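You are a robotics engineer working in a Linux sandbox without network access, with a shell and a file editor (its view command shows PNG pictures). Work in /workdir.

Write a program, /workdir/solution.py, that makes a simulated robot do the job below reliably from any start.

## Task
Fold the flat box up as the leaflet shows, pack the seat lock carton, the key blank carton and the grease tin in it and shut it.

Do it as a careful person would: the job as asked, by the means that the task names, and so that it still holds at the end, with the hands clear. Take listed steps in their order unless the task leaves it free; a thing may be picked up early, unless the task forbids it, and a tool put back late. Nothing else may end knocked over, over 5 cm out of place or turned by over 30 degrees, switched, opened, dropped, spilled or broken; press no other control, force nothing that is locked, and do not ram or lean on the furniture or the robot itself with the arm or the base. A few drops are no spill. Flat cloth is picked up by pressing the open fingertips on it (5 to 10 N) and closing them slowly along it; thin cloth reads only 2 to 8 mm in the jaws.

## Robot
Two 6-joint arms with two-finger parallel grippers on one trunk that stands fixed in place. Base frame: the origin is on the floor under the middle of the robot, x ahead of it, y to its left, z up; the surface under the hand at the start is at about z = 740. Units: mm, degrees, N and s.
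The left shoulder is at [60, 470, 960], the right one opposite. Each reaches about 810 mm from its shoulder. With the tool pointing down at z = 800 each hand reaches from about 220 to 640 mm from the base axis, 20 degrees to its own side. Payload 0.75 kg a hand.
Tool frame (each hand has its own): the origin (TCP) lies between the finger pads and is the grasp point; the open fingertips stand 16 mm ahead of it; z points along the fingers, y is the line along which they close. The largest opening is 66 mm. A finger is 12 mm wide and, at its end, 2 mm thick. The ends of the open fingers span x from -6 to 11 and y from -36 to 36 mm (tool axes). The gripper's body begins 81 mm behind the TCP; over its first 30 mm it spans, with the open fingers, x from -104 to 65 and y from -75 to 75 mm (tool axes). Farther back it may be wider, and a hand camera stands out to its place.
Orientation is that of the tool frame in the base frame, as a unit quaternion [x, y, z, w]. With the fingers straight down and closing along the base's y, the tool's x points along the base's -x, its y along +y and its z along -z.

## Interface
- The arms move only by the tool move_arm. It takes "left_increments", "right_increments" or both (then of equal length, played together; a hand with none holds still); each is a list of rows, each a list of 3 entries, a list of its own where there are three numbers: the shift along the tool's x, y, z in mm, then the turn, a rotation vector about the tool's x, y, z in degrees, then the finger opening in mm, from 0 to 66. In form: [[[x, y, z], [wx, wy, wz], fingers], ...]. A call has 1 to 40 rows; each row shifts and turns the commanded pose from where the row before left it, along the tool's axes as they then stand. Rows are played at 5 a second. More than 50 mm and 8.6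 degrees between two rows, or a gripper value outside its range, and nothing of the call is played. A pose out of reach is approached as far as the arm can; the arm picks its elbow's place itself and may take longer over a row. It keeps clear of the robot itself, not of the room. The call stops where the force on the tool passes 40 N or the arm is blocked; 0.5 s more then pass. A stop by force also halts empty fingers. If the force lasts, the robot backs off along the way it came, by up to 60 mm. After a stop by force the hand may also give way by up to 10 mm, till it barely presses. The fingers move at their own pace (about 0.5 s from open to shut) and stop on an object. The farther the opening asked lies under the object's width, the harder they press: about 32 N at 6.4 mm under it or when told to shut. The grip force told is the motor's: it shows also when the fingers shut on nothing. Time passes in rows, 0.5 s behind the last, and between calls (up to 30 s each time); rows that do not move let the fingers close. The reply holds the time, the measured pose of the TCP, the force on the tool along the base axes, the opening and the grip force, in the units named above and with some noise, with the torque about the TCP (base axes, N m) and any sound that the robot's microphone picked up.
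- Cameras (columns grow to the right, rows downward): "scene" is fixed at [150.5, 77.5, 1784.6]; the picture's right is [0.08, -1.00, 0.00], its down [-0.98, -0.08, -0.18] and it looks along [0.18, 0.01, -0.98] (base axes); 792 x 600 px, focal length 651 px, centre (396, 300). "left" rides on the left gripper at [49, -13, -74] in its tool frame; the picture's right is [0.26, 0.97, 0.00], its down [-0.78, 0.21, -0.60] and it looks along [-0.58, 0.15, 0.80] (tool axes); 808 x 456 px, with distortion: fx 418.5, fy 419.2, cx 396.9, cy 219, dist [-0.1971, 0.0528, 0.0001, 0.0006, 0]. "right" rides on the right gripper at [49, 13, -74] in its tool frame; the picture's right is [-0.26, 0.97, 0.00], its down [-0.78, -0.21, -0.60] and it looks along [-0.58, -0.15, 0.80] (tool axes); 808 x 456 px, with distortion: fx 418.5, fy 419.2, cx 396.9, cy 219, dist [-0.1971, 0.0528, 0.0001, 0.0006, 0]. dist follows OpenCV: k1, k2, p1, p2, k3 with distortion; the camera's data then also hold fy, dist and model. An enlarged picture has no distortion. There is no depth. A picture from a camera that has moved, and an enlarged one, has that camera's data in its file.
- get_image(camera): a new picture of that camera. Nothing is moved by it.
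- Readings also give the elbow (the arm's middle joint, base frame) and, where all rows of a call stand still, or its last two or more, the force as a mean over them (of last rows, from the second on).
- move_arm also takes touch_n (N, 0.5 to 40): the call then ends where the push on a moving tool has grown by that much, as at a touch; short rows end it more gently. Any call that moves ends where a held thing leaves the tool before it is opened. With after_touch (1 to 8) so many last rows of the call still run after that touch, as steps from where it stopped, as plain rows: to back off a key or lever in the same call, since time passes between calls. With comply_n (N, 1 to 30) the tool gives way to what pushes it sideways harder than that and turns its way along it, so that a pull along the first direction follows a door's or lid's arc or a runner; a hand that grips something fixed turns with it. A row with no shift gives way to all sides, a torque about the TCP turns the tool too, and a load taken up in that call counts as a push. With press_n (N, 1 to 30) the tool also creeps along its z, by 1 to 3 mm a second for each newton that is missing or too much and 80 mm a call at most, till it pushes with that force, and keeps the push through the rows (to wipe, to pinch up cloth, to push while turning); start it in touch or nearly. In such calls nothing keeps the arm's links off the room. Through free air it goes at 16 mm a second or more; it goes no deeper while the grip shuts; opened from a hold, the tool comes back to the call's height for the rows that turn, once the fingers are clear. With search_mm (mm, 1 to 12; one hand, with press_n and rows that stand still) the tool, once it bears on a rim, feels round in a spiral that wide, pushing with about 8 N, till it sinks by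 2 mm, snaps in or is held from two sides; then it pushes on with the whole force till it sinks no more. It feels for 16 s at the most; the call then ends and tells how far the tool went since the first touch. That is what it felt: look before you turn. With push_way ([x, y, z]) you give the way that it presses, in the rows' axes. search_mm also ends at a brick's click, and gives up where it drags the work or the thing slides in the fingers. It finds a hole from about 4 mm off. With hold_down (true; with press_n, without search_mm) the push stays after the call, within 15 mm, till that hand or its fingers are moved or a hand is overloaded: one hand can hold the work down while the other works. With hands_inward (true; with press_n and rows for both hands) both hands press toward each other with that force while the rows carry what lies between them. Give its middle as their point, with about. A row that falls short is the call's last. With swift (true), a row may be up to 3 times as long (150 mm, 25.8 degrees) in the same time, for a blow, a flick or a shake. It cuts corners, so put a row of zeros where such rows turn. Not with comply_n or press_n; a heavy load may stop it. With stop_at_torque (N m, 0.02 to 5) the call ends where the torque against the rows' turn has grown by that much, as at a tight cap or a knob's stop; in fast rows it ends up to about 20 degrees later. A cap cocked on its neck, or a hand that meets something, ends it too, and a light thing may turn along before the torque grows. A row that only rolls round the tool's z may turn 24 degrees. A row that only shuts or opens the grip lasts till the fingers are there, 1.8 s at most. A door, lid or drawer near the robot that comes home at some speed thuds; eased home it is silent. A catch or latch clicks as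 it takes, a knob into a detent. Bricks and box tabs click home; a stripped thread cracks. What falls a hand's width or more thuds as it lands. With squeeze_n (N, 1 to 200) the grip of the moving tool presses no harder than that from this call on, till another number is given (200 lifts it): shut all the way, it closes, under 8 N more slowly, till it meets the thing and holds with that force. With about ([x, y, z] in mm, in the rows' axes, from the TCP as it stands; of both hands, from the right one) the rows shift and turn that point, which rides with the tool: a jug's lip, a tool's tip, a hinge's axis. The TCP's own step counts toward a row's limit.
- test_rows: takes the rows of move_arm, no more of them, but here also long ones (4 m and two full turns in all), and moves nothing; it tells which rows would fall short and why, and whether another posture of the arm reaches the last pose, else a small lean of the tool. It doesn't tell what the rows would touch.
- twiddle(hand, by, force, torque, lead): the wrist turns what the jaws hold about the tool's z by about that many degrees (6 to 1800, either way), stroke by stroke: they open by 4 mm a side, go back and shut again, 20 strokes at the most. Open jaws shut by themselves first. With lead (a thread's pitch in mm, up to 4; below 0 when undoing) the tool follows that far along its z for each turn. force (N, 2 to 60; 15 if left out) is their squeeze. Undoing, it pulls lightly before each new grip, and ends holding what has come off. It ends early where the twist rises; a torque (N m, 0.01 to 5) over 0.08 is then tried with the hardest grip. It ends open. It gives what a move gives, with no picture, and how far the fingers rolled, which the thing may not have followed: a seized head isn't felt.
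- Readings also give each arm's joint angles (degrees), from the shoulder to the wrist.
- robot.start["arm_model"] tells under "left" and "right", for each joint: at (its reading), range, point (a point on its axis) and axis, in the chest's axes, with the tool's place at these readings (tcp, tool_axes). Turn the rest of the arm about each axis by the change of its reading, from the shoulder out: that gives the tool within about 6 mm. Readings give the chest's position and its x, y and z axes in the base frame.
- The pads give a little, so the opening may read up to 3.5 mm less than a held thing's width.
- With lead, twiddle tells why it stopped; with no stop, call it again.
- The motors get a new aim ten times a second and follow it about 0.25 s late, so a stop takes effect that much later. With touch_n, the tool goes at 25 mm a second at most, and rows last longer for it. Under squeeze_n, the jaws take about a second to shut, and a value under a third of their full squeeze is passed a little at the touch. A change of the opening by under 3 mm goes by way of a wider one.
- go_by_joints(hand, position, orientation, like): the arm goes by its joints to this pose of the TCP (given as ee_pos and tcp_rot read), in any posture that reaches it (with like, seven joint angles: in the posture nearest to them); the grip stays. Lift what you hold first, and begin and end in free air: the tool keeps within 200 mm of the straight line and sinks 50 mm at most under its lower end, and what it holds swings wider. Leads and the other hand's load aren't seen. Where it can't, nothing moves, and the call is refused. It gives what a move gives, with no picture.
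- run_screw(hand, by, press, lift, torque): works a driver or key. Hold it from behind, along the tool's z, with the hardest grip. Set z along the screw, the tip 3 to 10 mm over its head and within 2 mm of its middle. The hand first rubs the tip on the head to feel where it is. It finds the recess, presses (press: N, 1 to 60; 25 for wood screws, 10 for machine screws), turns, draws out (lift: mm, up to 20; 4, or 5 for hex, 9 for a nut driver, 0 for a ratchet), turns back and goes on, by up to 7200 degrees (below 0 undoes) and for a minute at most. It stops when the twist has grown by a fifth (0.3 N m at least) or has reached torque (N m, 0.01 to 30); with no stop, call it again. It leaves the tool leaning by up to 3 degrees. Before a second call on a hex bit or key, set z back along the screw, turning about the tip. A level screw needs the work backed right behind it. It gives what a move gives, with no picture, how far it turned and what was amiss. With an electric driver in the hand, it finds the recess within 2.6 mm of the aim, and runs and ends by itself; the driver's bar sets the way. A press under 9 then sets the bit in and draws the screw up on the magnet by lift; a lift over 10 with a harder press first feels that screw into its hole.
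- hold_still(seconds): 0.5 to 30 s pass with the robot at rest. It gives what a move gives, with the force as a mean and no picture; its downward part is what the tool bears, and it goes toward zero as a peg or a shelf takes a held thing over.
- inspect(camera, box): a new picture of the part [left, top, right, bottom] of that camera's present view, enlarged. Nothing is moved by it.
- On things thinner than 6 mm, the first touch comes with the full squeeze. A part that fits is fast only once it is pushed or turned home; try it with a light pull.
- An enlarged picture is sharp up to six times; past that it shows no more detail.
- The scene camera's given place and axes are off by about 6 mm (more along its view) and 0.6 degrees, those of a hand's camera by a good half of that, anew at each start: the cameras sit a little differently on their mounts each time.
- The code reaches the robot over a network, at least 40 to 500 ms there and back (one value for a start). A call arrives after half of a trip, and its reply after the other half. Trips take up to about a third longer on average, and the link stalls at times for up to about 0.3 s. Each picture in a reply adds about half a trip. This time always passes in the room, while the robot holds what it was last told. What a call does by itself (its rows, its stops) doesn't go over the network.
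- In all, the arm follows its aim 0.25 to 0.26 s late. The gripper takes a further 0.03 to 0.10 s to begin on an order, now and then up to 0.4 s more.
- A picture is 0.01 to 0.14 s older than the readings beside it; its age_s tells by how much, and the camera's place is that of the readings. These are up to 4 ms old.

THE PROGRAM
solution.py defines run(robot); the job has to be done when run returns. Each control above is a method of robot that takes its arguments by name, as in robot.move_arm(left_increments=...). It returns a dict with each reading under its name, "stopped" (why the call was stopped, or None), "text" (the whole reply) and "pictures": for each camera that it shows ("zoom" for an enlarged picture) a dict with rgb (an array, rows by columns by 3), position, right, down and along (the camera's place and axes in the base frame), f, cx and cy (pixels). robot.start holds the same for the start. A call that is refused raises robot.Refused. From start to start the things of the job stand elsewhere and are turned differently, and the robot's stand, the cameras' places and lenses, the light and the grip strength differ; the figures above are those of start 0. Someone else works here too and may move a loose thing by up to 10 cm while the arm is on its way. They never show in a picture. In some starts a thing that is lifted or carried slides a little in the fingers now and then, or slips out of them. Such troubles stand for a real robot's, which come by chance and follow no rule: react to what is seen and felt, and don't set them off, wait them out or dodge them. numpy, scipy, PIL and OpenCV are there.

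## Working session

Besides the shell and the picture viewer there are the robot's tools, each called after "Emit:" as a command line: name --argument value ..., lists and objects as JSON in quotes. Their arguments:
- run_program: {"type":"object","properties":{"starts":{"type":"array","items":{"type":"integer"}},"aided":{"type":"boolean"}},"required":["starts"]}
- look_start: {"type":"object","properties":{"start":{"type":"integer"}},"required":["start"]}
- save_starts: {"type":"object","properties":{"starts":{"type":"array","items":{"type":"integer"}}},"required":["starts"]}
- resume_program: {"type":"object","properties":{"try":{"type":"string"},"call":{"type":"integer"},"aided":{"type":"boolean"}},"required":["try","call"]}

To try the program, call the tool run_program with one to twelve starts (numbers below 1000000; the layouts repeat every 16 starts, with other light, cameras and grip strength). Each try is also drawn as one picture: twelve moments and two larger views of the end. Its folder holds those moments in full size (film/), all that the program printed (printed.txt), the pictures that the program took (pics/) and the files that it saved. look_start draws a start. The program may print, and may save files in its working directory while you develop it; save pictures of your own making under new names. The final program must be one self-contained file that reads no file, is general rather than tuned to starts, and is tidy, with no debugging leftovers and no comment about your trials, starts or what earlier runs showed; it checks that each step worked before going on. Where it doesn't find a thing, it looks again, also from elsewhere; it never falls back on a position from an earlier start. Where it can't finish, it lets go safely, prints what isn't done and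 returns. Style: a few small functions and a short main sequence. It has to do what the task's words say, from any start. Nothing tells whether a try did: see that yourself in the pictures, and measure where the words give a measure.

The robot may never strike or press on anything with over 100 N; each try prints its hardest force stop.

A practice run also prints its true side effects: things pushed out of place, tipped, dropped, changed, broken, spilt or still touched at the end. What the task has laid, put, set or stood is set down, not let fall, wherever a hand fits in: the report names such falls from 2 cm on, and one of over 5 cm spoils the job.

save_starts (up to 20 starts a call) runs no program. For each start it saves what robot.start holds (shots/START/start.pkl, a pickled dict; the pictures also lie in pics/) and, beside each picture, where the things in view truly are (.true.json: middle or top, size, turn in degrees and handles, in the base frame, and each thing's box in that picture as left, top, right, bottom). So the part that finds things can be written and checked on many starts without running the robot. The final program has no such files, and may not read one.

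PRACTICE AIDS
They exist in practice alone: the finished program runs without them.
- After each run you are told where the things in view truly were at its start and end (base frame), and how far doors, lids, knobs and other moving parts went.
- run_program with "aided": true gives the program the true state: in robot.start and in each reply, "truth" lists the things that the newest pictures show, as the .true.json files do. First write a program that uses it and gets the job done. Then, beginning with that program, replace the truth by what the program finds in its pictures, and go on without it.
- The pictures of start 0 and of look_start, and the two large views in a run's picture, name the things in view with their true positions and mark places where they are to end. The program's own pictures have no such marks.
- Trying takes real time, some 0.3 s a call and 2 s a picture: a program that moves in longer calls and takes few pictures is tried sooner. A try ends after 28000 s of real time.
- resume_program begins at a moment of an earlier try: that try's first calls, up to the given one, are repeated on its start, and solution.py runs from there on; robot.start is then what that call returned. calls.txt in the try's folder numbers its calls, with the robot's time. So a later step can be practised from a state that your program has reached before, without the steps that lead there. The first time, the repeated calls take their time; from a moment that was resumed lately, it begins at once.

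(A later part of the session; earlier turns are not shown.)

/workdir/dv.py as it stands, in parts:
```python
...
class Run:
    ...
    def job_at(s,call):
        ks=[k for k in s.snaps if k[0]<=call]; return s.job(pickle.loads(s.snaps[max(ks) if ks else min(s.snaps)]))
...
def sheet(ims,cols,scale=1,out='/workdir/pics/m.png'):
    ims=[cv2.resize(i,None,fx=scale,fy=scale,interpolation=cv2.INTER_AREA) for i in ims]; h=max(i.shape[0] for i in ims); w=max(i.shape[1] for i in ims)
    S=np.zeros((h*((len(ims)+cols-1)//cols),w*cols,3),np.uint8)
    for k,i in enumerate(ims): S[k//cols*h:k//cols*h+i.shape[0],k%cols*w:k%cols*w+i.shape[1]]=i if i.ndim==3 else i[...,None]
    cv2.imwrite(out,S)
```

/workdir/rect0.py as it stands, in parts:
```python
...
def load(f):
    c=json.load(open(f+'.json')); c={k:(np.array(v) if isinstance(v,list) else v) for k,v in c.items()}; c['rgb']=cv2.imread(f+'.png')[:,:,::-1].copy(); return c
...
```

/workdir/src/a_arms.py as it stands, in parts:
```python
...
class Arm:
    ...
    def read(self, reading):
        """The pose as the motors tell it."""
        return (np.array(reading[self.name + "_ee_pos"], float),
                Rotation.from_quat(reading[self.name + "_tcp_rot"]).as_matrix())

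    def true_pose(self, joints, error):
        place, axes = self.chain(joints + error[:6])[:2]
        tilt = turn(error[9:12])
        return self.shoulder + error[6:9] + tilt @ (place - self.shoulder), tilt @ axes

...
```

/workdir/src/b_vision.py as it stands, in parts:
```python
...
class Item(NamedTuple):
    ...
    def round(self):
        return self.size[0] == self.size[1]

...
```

```bash
cd /workdir; cat > t8.py <<'E'
exec(open('dv.py').read())
np.set_printoptions(precision=1,suppress=True,linewidth=250)
R=Run(sys.argv[1]); k=int(sys.argv[2]); a,b=map(int,sys.argv[3:5])
for c,kw,act,arms in R.D['track']:
    if a<=c<=b and ('left','right')[k]+'_increments' in kw:
        j,h,bias,cmd,meas,f,F,uns=arms[k]
        print(c,np.round(j).astype(int),'h',''.join('+' if x>.9 else '-' if x<-.9 else '.' for x in h),'b',bias,'miss',meas-j,'F' if np.any(f) else '',('U' if uns else ''))
E
python3 t8.py 058_start3 0 385 474 | sed 's/\[ */[/g; s/  */ /g'
```

```text
387 [-37 47 104 -114 53 149] h -+--.+ b [0.4 -0.5 0.3 0.3 0.3 0. ] miss [0.3 -0.1 -0.5 -0.4 0.3 0. ] F 
389 [-37 36 107 -108 50 139] h --++-- b [0.4 -0.5 0.3 0.3 0.3 0. ] miss [0.3 -1.4 0.2 -0.5 0.4 -0.1] 
390 [-31 -9 126 -7 59 60] h +-+++- b [0.5 -0.8 0.3 0.1 0.4 -0. ] miss [1.1 -1.6 0.8 -1.4 -0.5 1.6] 
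395 [-38 30 110 -105 49 138] h -+--++ b [0.8 -1.1 0.6 -0.2 0.2 0.3] miss [0.4 -1.2 -0.3 0.3 0.4 -0.1] 
396 [-38 42 108 -113 52 150] h -+--++ b [0.9 -1.4 0.5 -0.1 0.4 0.2] miss [-0. -0.4 -0.6 0. 0.3 -0.2] 
397 [-38 43 108 -114 53 151] h -+--++ b [0.9 -1.5 0.3 -0.1 0.4 0.2] miss [0. -0. -0.5 0.4 0.2 -0. ] F 
399 [-36 45 104 -111 53 153] h ++-+++ b [0.9 -1.5 0.3 -0.1 0.4 0.2] miss [-0.2 0.1 -0.6 0.5 0.2 -0.1] F 
401 [-36 46 104 -111 53 150] h ++-.+- b [0.9 -1.5 0.3 -0.1 0.4 0.2] miss [-0. 0.1 -0.5 0.4 0.2 0. ] F 
403 [-37 46 104 -113 53 148] h -++-.- b [0.9 -1.5 0.3 -0.1 0.4 0.2] miss [0.6 -0.2 -0.1 -0.4 0.2 1.4] F 
405 [-38 47 104 -114 53 149] h -+--.+ b [0.9 -1.5 0.3 -0.1 0.4 0.2] miss [-0.1 0.2 -0.5 0.3 0.2 0.8] F 
409 [-33 40 112 -109 55 148] h +-+++- b [0.9 -1.5 0.3 -0.1 0.4 0.2] miss [-0.2 0.2 -0.6 -0.2 0.4 -0.2] 
410 [-31 -9 126 -7 59 60] h --+++- b [0.9 -1.5 0.3 -0.1 0.4 0.2] miss [0.9 -0.4 -0.4 -1.1 -0.1 1.4] 
414 [0 -16 93 2 103 87] h ++-+++ b [1.2 -1.6 0.2 -0.4 0.4 0.5] miss [2.4 0.8 -0.3 -1.4 -0.4 2.2] 
416 [-31 -9 126 -7 59 60] h -++--- b [1.5 -1.4 0.1 -0.7 0.3 0.8] miss [0.3 -0.7 1. -0.6 -0.4 1.2] 
422 [-39 18 104 -20 49 61] h -+---+ b [1.5 -1.6 0.4 -0.9 0.2 1.1] miss [-0.4 -0.3 -0.4 -0.1 0.2 0.1] 
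423 [-39 32 108 -29 32 73] h .+.--+ b [1.4 -1.7 0.3 -0.9 0.2 1.1] miss [-0.7 -0.3 0.3 -0.5 -0.3 0.3] 
424 [-36 32 110 -32 31 78] h +-+--+ b [1.4 -1.8 0.3 -1.1 0.1 1.2] miss [-0.4 -0.2 0.4 -0.6 -0.2 0.7] F 
426 [-36 26 110 -27 36 73] h +-.++- b [1.4 -1.8 0.3 -1.1 0.1 1.2] miss [-0.4 -0.2 0.2 -0.6 -0. 0.8] 
428 [-31 -9 126 -7 59 60] h +-+++- b [1.4 -1.8 0.3 -1.1 0.1 1.2] miss [0.7 -0.3 0.3 -0.3 -0.2 0.6] 
432 [-37 30 110 -104 50 137] h -+--++ b [1.6 -1.9 0.4 -1.1 0.1 1.3] miss [-0.4 -0.1 -0. 1.2 0.8 -1. ] 
433 [-37 42 108 -112 53 149] h -+--++ b [1.5 -1.9 0.3 -0.8 0.3 1.1] miss [-0.5 0.1 -0.3 0.9 0.5 -1.2] 
434 [-37 43 107 -112 53 150] h -+--++ b [1.5 -1.9 0.2 -0.6 0.4 0.8] miss [-0.6 0.3 -0.6 0.6 0.4 -0.6] F 
436 [-35 45 104 -110 53 152] h ++-+++ b [1.5 -1.9 0.2 -0.6 0.4 0.8] miss [-0.8 0.3 -0.4 0.3 0.4 -0.7] F 
438 [-35 46 103 -110 54 150] h ++-.+- b [1.5 -1.9 0.2 -0.6 0.4 0.8] miss [-0.9 0.2 -0.5 0.4 0.6 1.2] F 
440 [-36 46 104 -112 53 147] h -++-.- b [1.5 -1.9 0.2 -0.6 0.4 0.8] miss [0.1 0.1 0.1 -0.1 0.6 0. ] F 
442 [-37 48 103 -112 53 148] h -+--.+ b [1.5 -1.9 0.2 -0.6 0.4 0.8] miss [-0.5 -0.2 -0.6 0.2 0.6 -3.5] F 
446 [-32 40 111 -108 56 147] h +-+++- b [1.5 -1.9 0.2 -0.6 0.4 0.8] miss [-0.6 0.6 -0.3 0.1 0.6 -0.5] 
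447 [-31 -9 126 -7 59 60] h --+++- b [1.5 -1.9 0.2 -0.6 0.4 0.8] miss [0.5 -0.2 0.2 -0.4 -0.7 1. ] 
451 [0 -16 93 2 103 87] h ++-+++ b [1.6 -2. 0.3 -0.7 0.2 1.1] miss [2.6 0.7 0.3 -1.4 -0.7 2.5] 
453 [-31 -9 126 -7 59 60] h -++--- b [1.9 -1.8 0.4 -1. 0. 1.4] miss [-0.4 -0.1 -0.2 -0.3 0.1 0.2] 
459 [-37 18 103 -20 50 63] h -+---+ b [1.8 -1.8 0.3 -1.1 0.1 1.4] miss [-0.5 -0.3 -0.3 0.2 0.4 -0.1] 
460 [-37 32 107 -30 33 76] h .+.--+ b [1.7 -1.9 0.2 -1. 0.2 1.4] miss [-0.8 0.2 -0. -0.9 -0.3 0.7] 
461 [-36 32 110 -32 31 78] h +-+--+ b [1.7 -1.8 0.2 -1.3 0.1 1.6] miss [-0.8 -0.1 -0.1 -0.3 0.7 0.3] F 
463 [-36 26 109 -27 36 73] h +-.++- b [1.7 -1.8 0.2 -1.3 0.1 1.6] miss [-0.5 0.3 -0.2 -0.7 0. 0.6] 
465 [-31 -9 126 -7 59 60] h +-+++- b [1.7 -1.8 0.2 -1.3 0.1 1.6] miss [0.3 -0.2 0.3 0.1 -0. 0.1] 
469 [-37 31 109 -103 51 137] h -+--++ b [1.7 -1.9 0.3 -1.3 0.1 1.6] miss [-0.7 0.1 -0.2 1.4 0.7 -1.2] 
470 [-37 42 107 -110 53 148] h -+--++ b [1.5 -1.9 0.2 -1. 0.3 1.3] miss [-0.7 0.2 -0.3 0.6 0.6 -1. ] 
471 [-37 44 107 -111 54 150] h .+--++ b [1.5 -1.8 0.1 -0.8 0.5 1. ] miss [-0.7 0.2 -0.3 0.6 0.3 -0.8] F 
473 [-35 46 103 -108 54 151] h ++-+++ b [1.5 -1.8 0.1 -0.8 0.5 1. ] miss [-0.8 0.3 -0.5 1.3 0.7 -1.1] F 
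```

```bash
cd /workdir; cat > t9.py <<'E'
exec(open('dv.py').read())
R=Run(sys.argv[1]); ims=[]
for c in map(int,sys.argv[2].split(',')):
    c=min(R.calls,key=lambda x:abs(x-c)); im=cv2.imread(R.file[c]); 
    if len(sys.argv)>5:
        l,t,r,b=map(float,sys.argv[5].split(',')); h,w=im.shape[:2]; im=im[int(t*h):int(b*h),int(l*w):int(r*w)].copy()
    cv2.putText(im,str(c),(5,25),0,.8,(0,0,255),2); ims.append(im)
print(im.shape); sheet(ims,int(sys.argv[3]),float(sys.argv[4]))
E
python3 t9.py 058_start3 368,370,372,374,376,388 3 0.9 0.35,0.2,0.95,0.8
```

```text
(360, 475, 3)
```

View /workdir/pics/m.png

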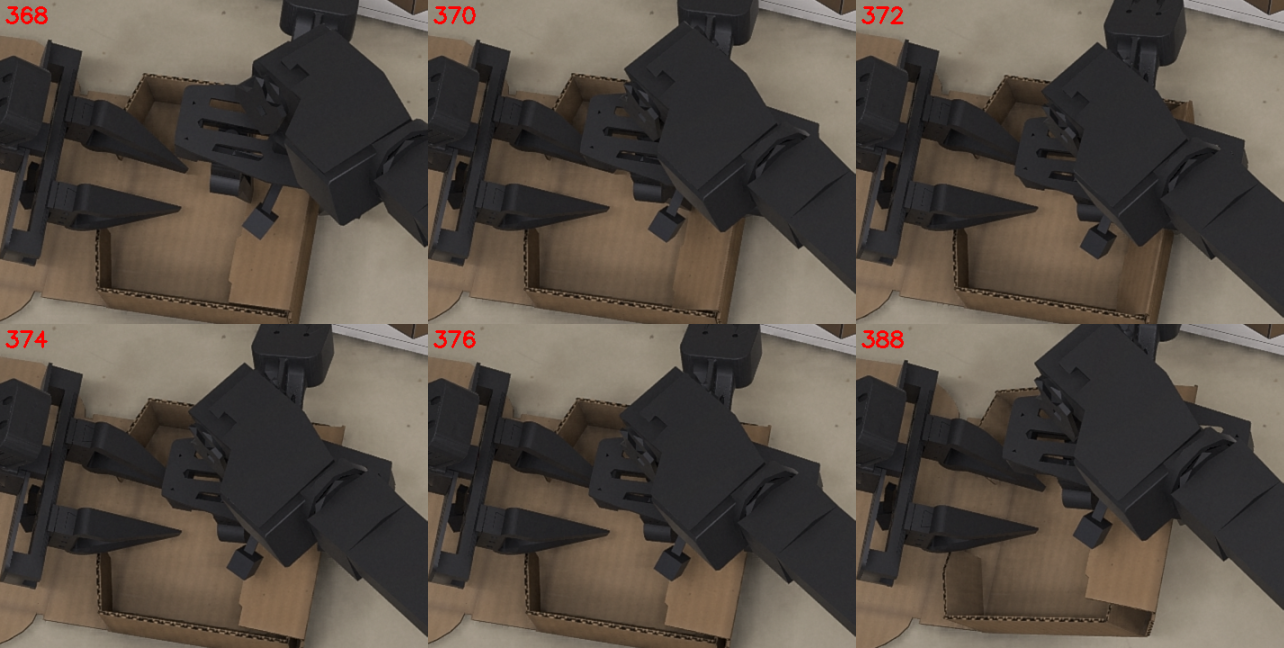

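```bash
cd /workdir; for s in 0 3 4 5; do echo start $s; grep -n 'NOTE\|Folding\|bite' runs/058_start$s/printed.txt | cut -c1-150 | grep -v True; done; sed -n '/== .* lock_front/,/== .* crease_wing/p' runs/058_start5/printed.txt | grep -v bring | sed 's/\[ */[/g; s/  */ /g' | cut -c1-170| head -32;  sed -n '/== .* crease_flap/,/== .* raise_back/p' runs/058_start4/printed.txt | grep -v bring | sed 's/\[ */[/g; s/  */ /g' | cut -c1-170
```

```text
start 0
43:  bite 202 False
73:  NOTE 283 stopped in row 3 (right hand): the force on the tool passed its limit at 40 N (the readings are from after the stop); the commanded pose
74:Folding the front: stopped in row 3 (right hand): the force on the tool passed its limit at 40 N (the readings are from after the stop); the comman
94:  NOTE 340 stopped in row 2 (right hand): the held thing left the tool; the commanded pose is now the measured one
105:  NOTE 366 heard: click, click
start 3
24:  NOTE 148 stopped in row 6 (left hand): the force on the tool passed its limit at 40 N (the readings are from after the stop); the commanded pose 
25:Folding the near side: stopped in row 6 (left hand): the force on the tool passed its limit at 40 N (the readings are from after the stop); the com
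35:  bite 198 False
61:  bite 292 False
65:  bite 300 False
90:  NOTE 373 stopped in row 3 (right hand): the held thing left the tool; the commanded pose is now the measured one
106:Folding the front: a side has not come upright
120:Folding the front: a side has not come upright
134:Folding the front: a side has not come upright
start 4
71:  NOTE 280 stopped in row 2 (left hand): the held thing left the tool; the commanded pose is now the measured one
73:  NOTE 282 heard: click, click
107:  NOTE 426 stopped in row 6 (right hand): the force on the tool passed its limit at 40 N (the readings are from after the stop) (hand on the other
108:Folding the flap: stopped in row 6 (right hand): the force on the tool passed its limit at 40 N (the readings are from after the stop) (hand on th
112:  NOTE 442 stopped in row 6 (right hand): the force on the tool passed its limit at 40 N (the readings are from after the stop); the commanded pos
113:Folding the flap: stopped in row 6 (right hand): the force on the tool passed its limit at 40 N (the readings are from after the stop); the comman
120:  bite 476 False
121:  bite 481 False
start 5
64:  NOTE 306 stopped in row 3 (right hand): the held thing left the tool; the commanded pose is now the measured one
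68:  NOTE 312 stopped in row 2 (right hand): the held thing left the tool; the commanded pose is now the measured one
77:  NOTE 332 heard: click, click
127:  NOTE 551 stopped in row 4 (left hand): the force on the tool passed its limit at 40 N (the readings are from after the stop); the commanded pose
134:  NOTE 562 stopped in row 4 (left hand): the force on the tool passed its limit at 40 N (the readings are from after the stop); the commanded pose
== 283 lock_front front
 287 l e[1.6 1.3 -0.5] F[-4. 4. 8.] w66/0 | (401,15,-0.5) front47 top35 inner10 FS65 FFE69 FBE70 NS69 NFE71 NBE70
 289 l e[-0.5 1.7 -2.3] F[-6. 4. 7.] w66/0 | (401,15,-0.5) front44 top35 inner10 FS65 FFE69 FBE70 NS88 NFE85 NBE67
 291 l e[0.1 0.4 0.1] F[-7. 4. 14.] w66/0 | (401,14,-0.7) front44 top35 inner10 FS65 FFE69 FBE70 NS88 NFE84 NBE68
 293 l e[5.3 4. 0.3] F[2. 2. 12.] w45/0 | (402,14,-0.6) front41 top35 inner10 FS84 FFE79 FBE65 NS80 NFE76 NBE70
 295 l e[5. 5.5 -0.8] F[-7. 8. 13.] w29/0 | (405,6,0.5) tilt4 front39 top35 inner10 back4 FS90 FFE87 FBE61 NS87 NFE82 NBE64
 look 297 hold (405,6,0.3) tilt4 err(-4.5,1.1,0.6) front39/45 top35/38 inner10/0 back4/0 FS90 FFE87/79 FBE61/58 NS87/94 NFE82/74 NBE64/76
 301 r e[1.4 -2. -2.2] F[-7. -8. 3.] w48/0 l e[5.5 3.7 -0.8] F[-5. 7. 12.] w29/0 | (405,5,0.4) tilt2 front90 top58 inner13 back2 FS92 FFE90 FBE60 NS88 NFE91 NBE63
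 303 r e[3.8 -3.1 -0.5] F[-8. -11. 4.] w48/0 l e[5.4 3.4 -0.7] F[-6. 6. 12.] w29/0 | (405,5,0.4) front89 top74 inner25 FS92 FFE90 FBE59 NS89 NFE90 NBE61
 305 r e[4. -2.6 0.9] F[-8. -10. 5.] w38/0 | (405,5,0.4) front90 top97 inner26 FS92 FFE90 FBE60 NS90 NFE90 NBE61
 NOTE 306 stopped in row 3 (right hand): the held thing left the tool; the commanded pose is now the measured one
 307 r e[0. 0. 0.] F[-4. -5. -0.] w29/1 | (405,2,-0.0) front90 top97 inner53 FS91 FFE90 FBE59 NS90 NFE90 NBE60
 309 r e[1. -4.2 -0.6] F[3. 3. 25.] w29/13 | (404,1,0.0) front90 top96 inner58 FS90 FFE90 FBE58 NS90 NFE90 NBE60
 311 r e[2.1 -4.1 -0.1] F[9. 11. 1.] w19/10 | (405,2,0.2) front90 top76 inner92 FS90 FFE90 FBE59 NS89 NFE90 NBE61
 NOTE 312 stopped in row 2 (right hand): the held thing left the tool; the commanded pose is now the measured one
 313 r e[0. 0. 0.] F[-5. -4. -0.] w13/1 | (407,5,0.2) front90 top75 inner104 FS90 FFE90 FBE60 NS89 NFE90 NBE61
 315 r e[2.6 -2.8 0. ] F[11. 13. 1.] w9/20 | (406,5,-0.2) front90 top76 inner104 FS90 FFE90 FBE59 NS89 NFE90 NBE61
 317 r e[0.6 -2.8 0.2] F[-1. -4. -0.] w11/1 | (405,3,-0.8) front90 top79 inner100 FS90 FFE90 FBE60 NS89 NFE90 NBE62
 319 r e[-0.3 -2.2 -0.4] F[-11. -14. 12.] w16/0 | (406,4,-0.7) front90 top79 inner100 FS89 FFE90 FBE60 NS89 NFE90 NBE62
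 323 l e[8.3 3.6 3.1] F[-1. 0. -4.] w30/0 | (407,8,-0.2) front90 top79 inner100 FS89 FFE90 FBE60 NS89 NFE90 NBE64
 look 329 (407,8,-0.2) err(-6.0,1.2,0.0) front90 top79/90 inner100/96 FBE60/66 NFE90/84 NBE64/76
== 329 turn_ear far back ear
 NOTE 332 heard: click, click
 look 334 hold (407,8,-0.2) err(-5.2,1.2,0.2) front90 top81/90 inner98/90 FS89 FFE90 FBE60/66 NS89 NFE90 NBE64/76
 look 345 (408,7,-0.7) err(-5.4,1.2,0.3) front90 top81/90 inner98/90 FBE89 NFE90 NBE64/75
== 345 turn_ear near back ear
 look 351 (408,7,-0.7) err(-5.3,1.2,0.3) front90 top81/90 inner98/90 FBE89 NFE90 NBE64/75
 drag 351 [402.6 8.7] 0 -> [390. 10.] 0
 look 361 (396,10,-0.7) err(-4.7,0.7,0.6) front90 top81/90 inner98/90 FBE89 NFE90 NBE64/75
 look 366 hold (396,10,-0.6) err(-4.6,0.9,0.5) front90 top81/90 inner98/90 FS89 FFE90 FBE89 NS89 NFE90 NBE64/75
 look 377 (396,10,-0.7) err(-4.7,0.8,0.6) front89 top81/90 inner98/90 FBE89 NFE90 NBE89
== 377 crease_wing far wing
== 417 crease_flap flap
 look 422 hold (387,116,-1.1) err(2.6,-1.4,-0.1) top89 inner90 FS89 FBE90/93 FW90 NS92 NBE90 NW91
 NOTE 426 stopped in row 6 (right hand): the force on the tool passed its limit at 40 N (the readings are from after the stop) (hand on the other arm); the commanded pose
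Folding the flap: stopped in row 6 (right hand): the force on the tool passed its limit at 40 N (the readings are from after the stop) (hand on the other arm); the comman
 look 434 (385,126,-0.5) err(2.7,-1.6,-0.1) front89 top89 inner90 flap6 FS89 FFE90 FBE90/94 NS92 NBE90 NW91
 look 439 hold (386,126,-0.8) err(2.8,-1.6,0.1) top89 inner90 flap6 FS89 FBE90/94 FW90 NS92 NBE90 NW91
 NOTE 442 stopped in row 6 (right hand): the force on the tool passed its limit at 40 N (the readings are from after the stop); the commanded pose is now the measured one
Folding the flap: stopped in row 6 (right hand): the force on the tool passed its limit at 40 N (the readings are from after the stop); the commanded pose is now the meas
 look 450 (385,135,-0.8) err(3.0,-2.1,0.1) front89 top89 inner90 flap6 FS89 FFE90 FBE90/94 NS91 NBE90 NW91
 look 456 (385,135,-0.8) err(3.0,-2.0,0.1) front89 top89 inner90 flap6 FS89 FFE90 FBE90/94 NS91 NBE90 NW91
 drag 456 [387.8 133. ] -1 -> [390. 115.] 0
 look 466 (389,115,-0.3) err(3.1,-1.9,-0.0) front89 top88 inner91 flap6 FS89 FFE90 FW90 NS91 NBE90 NW91
 look 471 hold (389,114,-0.1) err(2.9,-1.6,-0.1) top88 inner91 flap6 FS89 FBE90/94 FW90 NS91 NBE90 NW91
 bite 476 False
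 bite 481 False
 look 492 (389,116,0.3) err(3.1,-1.7,0.1) front89 top88 inner91 flap49 FS89 FBE90/94 FW90 NS91 NBE89 NW91/109
== 492 raise_back back
```

```bash
cd /workdir; sed -n '/== .* raise_side far/,/== .* turn_ear/p' runs/058_start3/printed.txt | grep -v bring | sed 's/\[ */[/g; s/  */ /g' | cut -c1-150; sed -n '/== .* crease_wing far/,/== .* crease_flap/p' runs/058_start5/printed.txt | grep -v bring | sed 's/\[ */[/g; s/  */ /g' | cut -c1-150; head -12 runs/058_start3/calls.txt | cut -c1-150; sed -n '346,352p' runs/058_start3/calls.txt | cut -c1-150; tail -2 runs/058_start3/calls.txt | cut -c1-150
```

```text
== 52 raise_side far side
 transfer 53 grease tin [381.5 151.2 739.8] 107 -> [array([520., 304., 740.])]
 seen (array([519.6, 305.6, 737.7]), 141)
 transfer 68 key blank carton [500.6 -309.1 739.2] 171 -> [array([516., -344., 740.])]
 seen (array([517.4, -346. , 736.2]), 180)
 look 87 (321,-175,22.2) err(1.4,-2.9,0.1) 
 slide 87 [322.7 -177.5] 22 -> [390. 10.] 0
 look 100 (387,-16,9.5) err(1.5,-3.0,0.1) 
 look 106 (387,-16,9.5) err(1.4,-3.0,0.1) 
 slide 106 [388.7 -18.8] 10 -> [390. 10.] 0
 look 116 (396,5,3.4) err(1.4,-2.7,0.2) 
 look 121 hold (396,5,3.5) err(1.3,-2.7,0.1) 
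 bite 126 True
 look 137 (392,6,5.6) err(1.5,-2.9,0.1) 
== 137 raise_side near side
 look 143 (392,6,5.6) err(1.6,-2.9,0.1) 
 slide 143 [394. 3.3] 6 -> [390. 10.] 0
 NOTE 148 stopped in row 6 (left hand): the force on the tool passed its limit at 40 N (the readings are from after the stop); the commanded pose is n
Folding the near side: stopped in row 6 (left hand): the force on the tool passed its limit at 40 N (the readings are from after the stop); the comman
 look 156 (398,7,5.8) err(1.5,-2.9,0.0) 
 look 162 (398,7,5.8) err(1.5,-2.8,0.0) 
 slide 162 [399.5 4.7] 6 -> [390. 10.] 0
 look 172 (400,9,4.7) err(1.4,-2.9,0.0) 
 look 178 (400,9,4.7) err(1.4,-2.9,0.0) 
 slide 178 [401.6 5.8] 5 -> [390. 10.] 0
 look 188 (394,15,2.0) err(1.7,-3.1,0.2) 
 look 193 hold (394,15,2.0) err(1.9,-3.0,0.2) FS69
 bite 198 False
 bite 203 True
 look 214 (395,14,2.3) err(1.3,-2.8,0.1) 
== 214 turn_ear far back ear
== 377 crease_wing far wing
 transfer 379 seat lock carton [424.9 -237.6 739.6] 172 -> [array([428., -260., 740.])]
 seen (array([429.7, -261.3, 736.7]), 180)
 look 398 (396,10,-0.7) err(-4.8,0.7,0.6) front89 top81/90 inner98/90 FBE89 NFE90 NBE89
 drag 398 [391.1 10.6] 0 -> [390. -115.] 0
 look 408 (397,-116,-0.3) err(-4.0,0.9,0.3) front89 top81/90 inner98/90 FS89 FFE90 NS89 NFE90 NBE89
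 look 413 hold (396,-116,-0.3) err(-3.8,1.0,0.4) inner98/90 FS89 FBE89 NS92 NFE90 NBE97/89
 bite 418 True
 look 429 (396,-111,5.3) err(-3.9,0.9,0.3) front90 top81/90 inner98/90 FS89 FFE90 FW11/30 NS92 NBE89
 look 435 (396,-111,5.3) err(-3.9,0.9,0.3) front90 top81/90 inner98/90 FS89 FFE90 NS92 NFE90 NBE89
 drag 435 [392.5 -109.7] 6 -> [390. -115.] 0
 look 445 (397,-117,-0.3) err(-3.8,1.0,0.4) front90 top81/90 inner98/90 FS89 FFE90 NS92 NFE90 NBE89
 look 450 hold (397,-117,-0.2) err(-3.9,1.2,0.3) top81/90 inner98/90 FS89 FBE89 FW11 NS92 NBE96/89
 bite 455 True
 look 466 (395,-117,1.8) err(-3.7,1.1,0.2) front90 top81/90 inner98/90 FS89 FFE90 FW90 NS92 NBE89
== 466 crease_wing near wing
 look 471 hold (395,-117,1.3) err(-3.6,1.1,0.6) inner98/90 FS89 FFE90 FBE112/91 FW90 NS92 NBE89
 bite 476 True
 look 487 (397,-121,1.3) err(-4.1,0.5,0.4) front90 top81/90 inner98/90 FS89 FBE90 FW90 NS92 NBE89 NW91/100
== 487 crease_flap flap
1 4.4 s move_arm
2 5.2 s go_by_joints
3 6.1 s go_by_joints
4 6.2 s get_image
5 7.2 s inspect
6 11.8 s move_arm
7 11.9 s get_image
8 15.1 s move_arm
9 15.2 s get_image
10 18.0 s move_arm
11 18.1 s get_image
12 21.1 s move_arm
346 575.5 s inspect
347 575.6 s get_image
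348 575.8 s get_image
349 579.5 s move_arm
350 581.4 s move_arm
351 582.6 s move_arm
352 582.7 s inspect
486 733.5 s get_image
487 733.7 s get_image
```

```bash
cd /workdir; cat > t10.py <<'E'
exec(open('dv.py').read())
np.set_printoptions(precision=1,suppress=True,linewidth=250)
def dump(name,a,b):
  R=Run(name); j=R.job_at(a)
  for c,kw,act,arms in R.D['track']:
    if a<=c<=b:
      o=''
      for k in (0,1):
        if ('left','right')[k]+'_increments' in kw:
            jn,h,bias,cmd,meas,f,F,uns=arms[k]; A=j.arms[k]
            p=A.true_pose(jn,A.error)[0]; o+=f" {'lr'[k]} p{np.round(p).astype(int)} e{A.true_pose(meas,A.error)[0]-p} f{np.round(f)} F{np.round(F)}"
      print(c,o)
for s in sys.argv[1:]:
    n,a,b=s.split(':'); dump(n,int(a),int(b)); print()
E
python3 t10.py 058_start3:91:93 058_start3:110:112 058_start3:147:148 058_start3:166:168 058_start3:182:184 058_start0:76:78 058_start4:423:426 058_start4:440:442 058_start4:472:481 058_start5:414:425| sed 's/\[ */[/g; s/  */ /g'
```

```text
91 l p[299 -16 767] e[-2.7 -1.4 -1.5] f[0. 0. 0.] F[-1. 0. 4.]
92 l p[430 168 761] e[2.1 1. 0.4] f[3. 4. -8.] F[-12. 4. 13.] r p[430 -18 761] e[6.4 -4. 0.3] f[1. 4. -8.] F[-10. -13. 13.]
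93 l p[430 168 801] e[3.3 -1.5 2.5] f[0. 0. 0.] F[2. -2. -6.] r p[430 -18 801] e[2.3 0.6 2.7] f[0. 0. 0.] F[3. 4. -5.]

110 l p[363 137 767] e[-1.7 0.4 -1.6] f[0. 0. 0.] F[-1. 2. 4.]
111 l p[391 168 761] e[-3.6 -7.9 0.7] f[3. 3. -8.] F[-10. -2. 15.] r p[391 -18 761] e[6.1 -1.7 0.1] f[-1. 4. -8.] F[-4. -10. 10.]
112 l p[391 168 801] e[2.7 -1.4 0.7] f[0. 0. 0.] F[0. -1. -7.] r p[391 -18 801] e[1.2 3.7 3.5] f[-0. 0. 0.] F[4. 5. -7.]

147 l p[374 160 767] e[-3.9 0.3 -0.8] f[0. 0. 0.] F[-2. 2. 4.]
148 l p[386 168 761] e[-11.6 -5.5 1.2] f[4. 2. -8.] F[0. -0. 1.] r p[386 -18 761] e[5.9 -4. 0.2] f[-3. 3. -8.] F[6. 6. 2.]

166 l p[374 161 767] e[-1.1 0.7 -1.8] f[0. 0. 0.] F[-3. 3. 4.]
167 l p[381 168 761] e[-4.3 -6.3 0.5] f[3. 3. -8.] F[-11. 1. 18.] r p[381 -18 761] e[0.8 -1.4 0.1] f[-4. 2. -8.] F[10. 6. 2.]
168 l p[381 168 801] e[2.6 -2. 2.7] f[0. 0. 0.] F[3. -2. -7.] r p[381 -18 801] e[1.6 3.8 2.7] f[-0. 0. 0.] F[1. 1. -6.]

182 l p[377 162 767] e[-2.7 -0.1 -2.5] f[0. 0. 0.] F[-1. 2. 4.]
183 l p[378 168 761] e[-2.9 0.3 1. ] f[1. 4. -8.] F[4. -8. 3.] r p[378 -18 761] e[-0.7 1. 0.4] f[-4. 2. -8.] F[9. 6. 4.]
184 l p[378 168 801] e[1.7 -0.1 1.8] f[0. 0. 0.] F[0. -1. -7.] r p[378 -18 801] e[0. 5.2 2.3] f[-0. 0. 0.] F[1. 1. -6.]

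76 l p[363 244 767] e[0.8 -0.1 0.2] f[0. -0. 0.] F[2. -1. 4.]
77 l p[402 168 761] e[4. 2.6 0.6] f[2. -4. -8.] F[-9. 10. 14.] r p[402 -18 761] e[3.7 -4.9 0.6] f[0. -4. -8.] F[7. 11. 4.]
78 l p[402 168 801] e[1.2 -2.2 -0.8] f[0. -0. 0.] F[2. -1. -7.] r p[402 -18 801] e[2.6 -0.3 0.6] f[0. -0. 0.] F[2. 2. -7.]

423 r p[388 -146 870] e[0.8 0.1 0.5] f[0. 0. 0.] F[-7. -7. 0.]
424 r p[388 -146 765] e[2.7 2.4 0.4] f[0. 0. 0.] F[1. 1. 4.]
425 l p[389 -29 757] e[-0.4 -0.4 -0.1] f[-0. -7. -12.] F[-3. 9. 15.] r p[388 -140 760] e[3.1 1.4 -0.1] f[0. 14. -3.] F[-8. -21. 4.]
426 l p[389 -29 757] e[0.5 -1.6 0.3] f[-0. -7. -12.] F[1. 1. 3.] r p[388 -132 785] e[-6.5 20.3 2.7] f[0. 14. -5.] F[-3. -2. -0.]

440 r p[389 -137 870] e[-3.8 1.1 -9.6] f[0. 0. 0.] F[-8. -8. -0.]
441 r p[389 -137 765] e[-4.5 0.1 -5.6] f[0. 0. 0.] F[-1. 0. 12.]
442 l p[390 -20 757] e[-2.1 -1.7 0.2] f[-0. -7. -12.] F[1. -2. 2.] r p[389 -131 760] e[-2.5 0.9 0.3] f[0. 14. -3.] F[0. 1. 0.]

472 r p[394 -149 870] e[-1.5 0.5 -4.3] f[0. 0. 0.] F[-8. -7. 1.]
473 r p[394 -149 765] e[-1. 0.7 -2.6] f[0. 0. 0.] F[2. 1. 4.]
474 l p[394 -32 757] e[0.2 -0.9 -0. ] f[-0. -7. -12.] F[-3. 10. 15.] r p[394 -143 760] e[0. 2.4 0.1] f[0. 14. -3.] F[-7. -19. 10.]
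475 l p[394 -32 757] e[0.9 -0.8 0. ] f[-0. -7. -12.] F[-2. 10. 16.] r p[394 -135 785] e[-5.8 19.4 3.6] f[0. 14. -5.] F[0. -5. -6.]
476 l p[394 -32 757] e[0.9 -0.9 0.1] f[0. 0. -12.] F[0. -2. 14.] r p[394 -149 764] e[-0.6 -0.3 -3.1] f[0. 0. 0.] F[1. 0. 3.]
477 r p[394 -149 870] e[-1.1 1.4 -1.8] f[0. 0. 0.] F[-1. 0. -6.]
478 r p[394 -149 765] e[0.3 -0.2 -3. ] f[0. 0. 0.] F[1. 1. 4.]
479 l p[394 -32 757] e[0.8 -0.9 0.1] f[-0. -8. -12.] F[-2. 10. 13.] r p[394 -143 760] e[-7.2 20. 2.6] f[0. 15. -3.] F[-8. -16. 3.]
480 l p[394 -32 757] e[1.5 -1.1 0.2] f[-0. -8. -12.] F[2. 5. 12.] r p[394 -135 785] e[-11. 11.6 -9.7] f[0. 15. -6.] F[-2. -9. -15.]
481 l p[394 -32 757] e[1.6 -1. -0.1] f[0. 0. -12.] F[-3. 3. 12.] r p[394 -149 764] e[-0.5 0.1 -1.1] f[0. 0. 0.] F[2. 2. 4.]

414 l p[486 85 870] e[-5. -5.1 1.8] f[0. 0. 0.] F[-11. 7. 1.]
415 l p[486 85 766] e[-4.6 -6.1 -0.7] f[0. 0. 0.] F[-5. 4. 3.]
416 l p[480 85 761] e[-4.9 -2.4 0.8] f[-14. -0. -3.] F[17. -3. -2.] r p[361 60 755] e[10.7 -4.6 -0.3] f[7. 0. -15.] F[-6. 0. 17.]
417 l p[472 85 786] e[-8.3 5.7 -9.2] f[-14. -0. -5.] F[21. -3. -4.] r p[361 60 755] e[7.1 -2.5 -0. ] f[7. 0. -15.] F[-1. 5. 16.]
418 l p[486 85 765] e[3.8 -4.9 5. ] f[0. 0. 0.] F[-2. 2. 3.] r p[361 60 755] e[7.3 -2.8 -0.5] f[0. 0. -15.] F[7. 6. 18.]
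419 l p[480 85 761] e[-4.2 -1.8 0.7] f[-8. -0. -3.] F[14. -3. -1.] r p[361 60 755] e[7.4 -2.9 -0.2] f[4. 0. -15.] F[1. 4. 17.]
420 l p[460 85 788] e[-8.6 -7.5 -1.9] f[-3. -0. 0.] F[13. -8. -6.] r p[361 60 755] e[4.7 -1.8 -0.7] f[1. 0. -15.] F[4. 6. 18.]
421 l p[430 85 764] e[-3.4 -3. -2.5] f[-0. -0. -5.] F[0. 2. 11.] r p[361 60 755] e[4.8 -1.9 -0.8] f[0. 0. -15.] F[-2. -1. 17.]
422 l p[464 85 790] e[1.5 -3.3 1.7] f[0. 0. 0.] F[-7. 5. 3.] r p[361 60 755] e[4.6 -1.9 -0.8] f[0. 0. -15.] F[-2. -3. 17.]
423 l p[464 85 850] e[0.1 -2.1 3.2] f[0. 0. 0.] F[2. -2. -6.]
424 r p[361 60 755] e[4.2 -0.9 0.3] f[-0. -0. 2.] F[-2. -2. 1.]
425 r p[361 60 825] e[0.9 -1.9 -1.6] f[0. 0. 0.] F[1. 2. -7.]
```

```bash
cd /workdir
cat dry.py dry2.py; sed -n 1,60p col.py
```

```text
# dry run of the folds: joint margins and clearances over the tolerated box places
from dv import *
st=pickle.load(open('shots/0/start.pkl','rb'))
class Fake:
    start=st; Refused=KeyError
    def reply(s,**k):
        r=dict(st,stopped=None,text='')
        for a in s.job.arms:
            p,R=a.chain(a.joints)[:2]; r.update({a.name+'_ee_pos':p,a.name+'_tcp_rot':Rotation.from_matrix(R).as_quat(),a.name+'_grip_force':5,a.name+'_width':10})
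        return r
    move_arm=go_by_joints=reply
S={}
def look(job,expected=None):
    job.send({arm:Way(np.array([300,300*arm.side,TABLE+190]),along(arm.side,8),66) for arm in job.arms if arm is not job.holder}); job.box=job.box.changed(expected or {})
Job.look=look; play=Rig.play; margin=Arm.margin
def low(k,v,tag):
    if v<S.get((ACT,k),(999,))[0]: S[ACT,k]=v,tag
def p2(job,paths,carrying=False):
    for a,w in paths.items():
        J=np.array([a.solve(x) for x in w]); m=np.minimum(J-a.LOW,a.HIGH-J).min(0); low('joint',m.min(),f'{a.name[0]}J{m.argmin()+1}'); low('jump',60-abs(np.diff(np.r_[[a.joints],J],axis=0)).max(),a.name[0])
        for x in w:
            W=world(*x[:3]); k=min((k for k in W if k[0]!='f'),key=lambda k:W[k][:,2].min()); low('table',W[k][:,2].min()-TABLE,k)
            P=np.vstack(list(W.values())); low('body',np.maximum(P[:,0]-190,P[:,2]-850).min(),a.name[0])
    for i in range(max(map(len,paths.values()))):
        w=[paths[a][min(i,len(paths[a])-1)] if a in paths else a.way for a in job.arms]
        if np.linalg.norm(w[0].place-w[1].place)<260 and FULL: g=handsep(w[0][:3],w[1][:3]); low('hands',g[0],g[1]+'/'+g[2])
    play(job,paths,carrying)
Rig.play=p2; Arm.margin=lambda s,w:1
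for dx,dy,da in [(0,0,0)]+list(product((-1,1),repeat=3)):
    FULL=not dx; r=Fake(); job=r.job=Job(r); job.box=Box(1,{})
    for step in TRAY_FOLDS+[None]+LID_FOLDS+[SHUTTING]:
        if not step: lock(job); continue
        ACT=step.action.__name__+' '+step.panel; job.box=job.box.changed(dict(x=WORK_X+dx*SLACK[0],y=step.y+dy*SLACK[1],yaw=da*SLACK[2]))
        if len(sys.argv)<2 or step.action.__name__ in sys.argv: job.look(); step.action(job,step.panel); job.release()
        job.look(step.expected) if len(sys.argv)<2 else setattr(job,'box',job.box.changed(step.expected))
for act in dict.fromkeys(a for a,_ in S): print(f'{act:26}',*(f'{k} {v[0]:.0f} {v[1]};' for (a,k),v in S.items() if a==act))
exec(open('dry.py').read().split('for dx,dy,da in')[0]); FULL=False
def p3(job,paths,carrying=False):
    for a,w in paths.items():
        J=np.array([a.solve(x) for x in w]); m=np.minimum(J-a.LOW,a.HIGH-J); i=m.min(1).argmin(); low('joint',m.min(),f'{a.name[0]}{m[i].argmin()+1}')
        a.way=w[-1]
Rig.play=p3; Rig.glide=p3; Rig.resume=lambda s,a:None
r=Fake(); job=r.job=Job(r); job.box=Box(1,{}); job.reading=r.reply()
for step in TRAY_FOLDS+[None]+LID_FOLDS+[SHUTTING]:
    if not step: lock(job); continue
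    ACT=0; o=f'{step.action.__name__+" "+step.panel:26}'; box=job.box
    for dx in (-12,12):
        for dy in (-45,-30,-15,0,15,30,45):
            S.clear()
            for da in (-5,5):
                job.box=box.changed(dict(x=WORK_X+dx,y=step.y+dy,yaw=da)); job.look(); step.action(job,step.panel); job.release()
            v=S[0,'joint']; o+=f' {v[0]:3.0f}{v[1]}'
        o+=' |'
    print(o); job.box=box.changed(step.expected)
# dev: clearance between convex parts
# convex parts of the hand in tool axes (dev only)
def _box(x,y,z): return np.array([(a,b,c) for a in x for b in y for c in z],float)
def parts(w):
    P={'rail':_box((-22,22),(-75,75),(-108,-78)),'d405':np.vstack([_box((-104,-55),(-23,23),(-132,-84))]),'mount':_box((-60,0),(-15,15),(-135,-90)),
       'cam':_box((40,62),(-24,24),(-88,-66)),'wrist':_box((-30,30),(-32,32),(-225,-108))}
    for s in (1,-1):
        P[f'f{s}']=np.array([(x,s*(w/2+y),z) for xs,ys,z in (((-2,8),(0,1.5),16),((-29,20),(6.5,32),-52),((-29,20),(6.5,32),-78)) for x in xs for y in ys])
    return P

_k=np.arange(700)+.5; _z=1-2*_k/700; _a=np.pi*(1+5**.5)*_k
DIRS=np.stack([np.sqrt(1-_z*_z)*np.cos(_a),np.sqrt(1-_z*_z)*np.sin(_a),_z],1)
def sep(A,B,extra=None):
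    D=DIRS if extra is None else np.vstack([DIRS,extra,-extra]); s=(B@D.T).min(0)-(A@D.T).max(0); return s.max()
def world(p,R,w): return {k:v@R.T+p for k,v in parts(w).items()}
def handsep(a,b):
    A=world(*a[:3]);B=world(*b[:3]); ex=np.vstack([a[1].T,b[1].T]); return min((sep(x,y,ex),i,j) for i,x in A.items() for j,y in B.items())
def panel_frames(ang):
    T={'base':(np.eye(3),np.zeros(3))}
    for k,(par,pt,ax,_) in PANELS.items():
        if par:
            R=rot(np.r_[ax,0]*ang.get(k,0)); p=np.r_[pt,1.4]; T[k]=T[par][0]@R,T[par][0]@(p-R@p)+T[par][1]
    return T
def panels(ang,C=np.zeros(3),B=np.eye(3)):
    return {k:(np.array([(x,y,z) for x,y in PANELS[k][3] for z in (0,2.8)])@R.T+t)@B.T+C for k,(R,t) in panel_frames(ang).items()}
def cardsep(a,ang,skip=(),C=np.zeros(3),B=np.eye(3)):
    A=world(*a[:3]); F=panel_frames(ang); return min((sep(x,y,np.vstack([a[1].T,(B@F[j][0]).T])),i,j) for i,x in A.items() for j,y in panels(ang,C,B).items() if j not in skip)
```

```bash
cd /workdir; time python3 dry.py; time python3 dry2.py
```

```text
raise_side far side        joint 0 lJ2; jump 44 l; table 35 rail; body 76 l; hands 32 f-1/rail;
raise_side near side       joint 10 lJ5; jump 53 r; table 35 rail; body -7 l; hands 19 rail/rail;
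turn_ear far back ear      joint 7 lJ2; jump 46 l; table 37 rail; body 76 r; hands 10 d405/d405;
turn_ear near back ear     joint 7 lJ5; jump 50 l; table 37 rail; body -27 l; hands 10 d405/d405;
turn_ear far front ear     joint 3 rJ2; jump 41 r; table 37 rail; body 76 l; hands 35 rail/d405;
turn_ear near front ear    joint 7 rJ5; jump 52 r; table 37 rail; body -27 r; hands 37 rail/d405;
curl_front top             joint 10 lJ2; jump 45 r; table 16 rail; body 76 l; hands 14 f-1/f1;
raise_front front          joint 18 lJ5; jump 47 r; table 41 rail; body 76 l; hands 22 rail/f1;
lock_front front           joint 7 rJ2; jump 45 r; table 10 cam; body 76 l; hands 28 f1/rail;
crease_wing far wing       joint 7 lJ2; jump 47 l; table 31 rail; body 76 r; hands 28 f-1/f1;
crease_wing near wing      joint 5 rJ2; jump 51 r; table 31 rail; body -9 l; hands 14 rail/rail;
crease_flap flap           joint 13 rJ2; jump 50 l; table 51 rail; body 76 r; hands 12 rail/rail;
raise_back back            joint 5 lJ2; jump 23 l; table 25 rail; body 76 r; hands 57 rail/wrist;
shut_lid lid               joint 12 lJ6; jump 37 r; table 26 cam; body 75 l; hands 32 f1/f1;
raise_side far side          2l2   5l2   8l2  10l2  12l2  14l2  15l2 |  -9l2  -2l2   2l2   5l2   7l2   9l2  11l2 |
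raise_side near side        18l5  16l5  14l5  12l5  10l5   9l5   7l5 |  19r2  18l5  16l5  14l5  13l5  10r2   8r2 |
turn_ear far back ear        9l2  11l2  13l2  15l2  16l2  18l2  19l2 |   2l2   5l2   8l2  10l2  12l2  14l2  15l2 |
turn_ear near back ear      10l5   9l5   8l5   7l5   7l5   7l5   7l5 |  12l5  11l5  10l5  10l5   9l5   9l5   9l5 |
turn_ear far front ear      17r2  16r2  14r2  12r2  10r2   8r2   5r2 |  13r2  11r2   9r2   7r2   4r2   1r2  -5r2 |
turn_ear near front ear      7r5   7r5   7r5   8r5   9r5  10r5  11r5 |   9r5   9r5  10r5  10r5  11r5  12r5  13r5 |
curl_front top               9l2  11l2  13l2  15l2  17l2  19l2  20l5 |   6l2   8l2  11l2  13l2  15l2  16l2  18l2 |
raise_front front           20l5  19l5  19l5  19l5  19l5  19l5  19l5 |  20l2  22l2  22l5  22l5  21l5  21l5  21r2 |
lock_front front            18l6  16l6  15l6  14l6  13r2   9r2   5r2 |  13r2  17r2  15r2  12r2   9r2   4r2  -2r2 |
turn_ear far back ear        2r2  15l2  18l2  20l2  22l2  23r5  24r5 |   8l2  11l2  14l2  16l2  18l2  20l2  22l2 |
turn_ear near back ear      19l5  18l5  17l5  17l5  16l5  16l5  15l5 |  22l5  21l5  20l5  19l5  19l5  18l5  18l5 |
crease_wing far wing         9l2  11l2  13l2  15l2  16l2  15r2  13r2 |   3l2   6l2   8l2  10l2  12l2  12r2  10r2 |
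crease_wing near wing       16l5  15l5  13l5  11l5  10l5   7r2   4r2 |  13r2  13r2  11r2   9r2   6r2   3r2  -1r2 |
crease_flap flap             8r2  23r2  21r2  19r2  17r2  14r2  12r2 |  22r2  20r2  18r2  16r2  14r2  11r2   8r2 |
raise_back back              5l2   6l2   6l2   7l2   7l2   8l5  14l2 |   4l2   5l2   5l2   6l2   7l2   7l2   8l2 |
shut_lid lid                11l2  15l2  14l6  13l6  13l6  12l6  11l6 |   6l2  11l2  14l2  17l2  17l6  16l6  15l6 |
real	0m12.608s
user	0m12.678s
sys	0m0.057s

real	0m6.153s
user	0m6.287s
sys	0m0.048s
```

```bash
cd /workdir; python3 - <<'E'
import json,glob,pickle
for s in range(16):
    f=glob.glob(f'shots/{s}/pics/*scene*.true.json') or glob.glob(f'shots/{s}/*scene*.true.json')
    T=json.load(open(f[0])); T=T if isinstance(T,list) else T.get('things',T)
    print(s,' | '.join(f"{t['name'][:10]} {[round(v) for v in (t.get('centre') or t.get('top'))[:2]]} {t.get('yaw',0):.0f}" for t in T if not t['name'].startswith('flat box ')))
st=pickle.load(open('shots/0/start.pkl','rb')); print(st.keys())
E
grep -n 'transfer\|seen' runs/058_start4/printed.txt runs/058_start5/printed.txt| cut -c1-160 | head -20
```

```text
0 flat box [374, 86] 9 | seat lock  [328, -274] -96 | key blank  [487, -122] 166 | grease tin [358, 450] -23
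1 flat box [426, -125] 18 | seat lock  [430, -390] 62 | key blank  [536, -360] 70 | grease tin [473, 241] -93
2 flat box [489, -12] -8 | seat lock  [318, -81] -90 | key blank  [385, -316] -42 | grease tin [425, 429] -164
3 flat box [321, -175] 22 | seat lock  [345, -441] -65 | key blank  [498, -306] -10 | grease tin [380, 153] -76
4 flat box [469, 28] 172 | seat lock  [511, -390] 124 | key blank  [296, -505] -92 | grease tin [436, 266] 140
5 flat box [475, 20] -14 | seat lock  [442, -217] -175 | key blank  [463, -324] -7 | grease tin [669, 398] 157
6 flat box [356, 26] -11 | seat lock  [364, -203] 169 | key blank  [348, -367] -113 | grease tin [467, 358] 173
7 flat box [390, -153] -3 | seat lock  [603, -414] -55 | key blank  [385, -519] 137 | grease tin [312, 196] -135
8 flat box [412, -2] 19 | seat lock  [446, -297] -120 | key blank  [338, -325] 176 | grease tin [439, 394] -37
9 flat box [440, -122] 13 | seat lock  [590, -270] -80 | key blank  [385, -378] -115 | grease tin [398, 342] -51
10 flat box [403, 30] -173 | seat lock  [513, -290] 165 | key blank  [325, -299] -147 | grease tin [362, 345] -97
11 flat box [363, -42] -4 | seat lock  [333, -263] 119 | key blank  [495, -399] 104 | grease tin [576, 225] -76
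12 flat box [467, -64] 9 | seat lock  [446, -380] -7 | key blank  [333, -281] 53 | grease tin [630, 241] 174
13 flat box [487, -47] 11 | seat lock  [595, -293] -62 | key blank  [479, -297] -114 | grease tin [583, 252] 55
14 flat box [391, 48] 150 | seat lock  [327, -332] -78 | key blank  [519, -115] -72 | grease tin [518, 287] -100
15 flat box [404, 43] 9 | seat lock  [365, -289] -85 | key blank  [642, -293] 166 | grease tin [339, 400] 98
dict_keys(['stopped', 'text', 'clock', 'left_ee_pos', 'left_tcp_rot', 'left_wrist_force', 'left_torque', 'left_width', 'left_grip_force', 'left_joint angles', 'left_elbow', 'right_ee_pos', 'right_tcp_rot', 'right_wrist_force', 'right_torque', 'right_width', 'right_grip_force', 'right_joint angles', 'right_elbow', 'chest position', 'chest axes', 'pictures', 'arm_model'])
runs/058_start4/printed.txt:89:  transfer 331 grease tin [436.9 236.8 739.8] 74 -> [array([568., 252., 740.])]
runs/058_start4/printed.txt:90:   seen (array([565.3, 253.1, 737.2]), 61)
runs/058_start4/printed.txt:91:  transfer 346 grease tin [563.7 254.9 739.7] 160 -> [array([568., 252., 740.])]
runs/058_start4/printed.txt:92:   seen (array([568. , 251.8, 737.2]), 57)
runs/058_start4/printed.txt:133:  transfer 533 grease tin [566.1 253.5 739.8] 67 -> [array([424.6,  43.5, 742.8]), array([352.6,  43.9, 742.8])]
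runs/058_start4/printed.txt:134:   seen (array([422.5,  42. , 739.5]), 54)
runs/058_start4/printed.txt:138:  transfer 552 key blank carton [ 298.8 -505.9  738.9] 89 -> [array([352.6,  43.9, 742.8])]
runs/058_start4/printed.txt:139:   seen None
runs/058_start4/printed.txt:142:  transfer 571 key blank carton [357.7  52.5 739.1] -1 -> [array([352.5,  43.6, 742.8])]
runs/058_start4/printed.txt:146:  transfer 584 key blank carton [357.8  52.6 739.4] -1 -> [array([352.5,  43.5, 742.8])]
runs/058_start4/printed.txt:150:  transfer 597 key blank carton [357.7  52.5 739.1] -1 -> [array([352.5,  43.6, 742.8])]
runs/058_start4/printed.txt:154:  transfer 610 key blank carton [357.7  52.5 739.1] -1 -> [array([352.5,  43.6, 742.8])]
runs/058_start5/printed.txt:7:  transfer 102 seat lock carton [ 439.3 -216.9  740. ] 6 -> [array([ 428., -244.,  740.])]
runs/058_start5/printed.txt:8:   seen (array([ 426.8, -245.1,  737.1]), 180)
runs/058_start5/printed.txt:89:  transfer 379 seat lock carton [ 424.9 -237.6  739.6] 172 -> [array([ 428., -260.,  740.])]
runs/058_start5/printed.txt:90:   seen (array([ 429.7, -261.3,  736.7]), 180)
runs/058_start5/printed.txt:124:  transfer 549 grease tin [661.9 400.8 739.9] 10 -> [array([427.8, -45.8, 742.8]), array([355.8, -46.1, 742.8])]
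runs/058_start5/printed.txt:131:  transfer 560 grease tin [661.9 400.7 739.9] 97 -> [array([427.8, -45.8, 742.8]), array([355.8, -46.1, 742.8])]
runs/058_start5/printed.txt:138:  transfer 571 grease tin [661.9 400.8 739.9] 10 -> [array([427.8, -45.7, 742.8]), array([355.8, -46.1, 742.8])]
```

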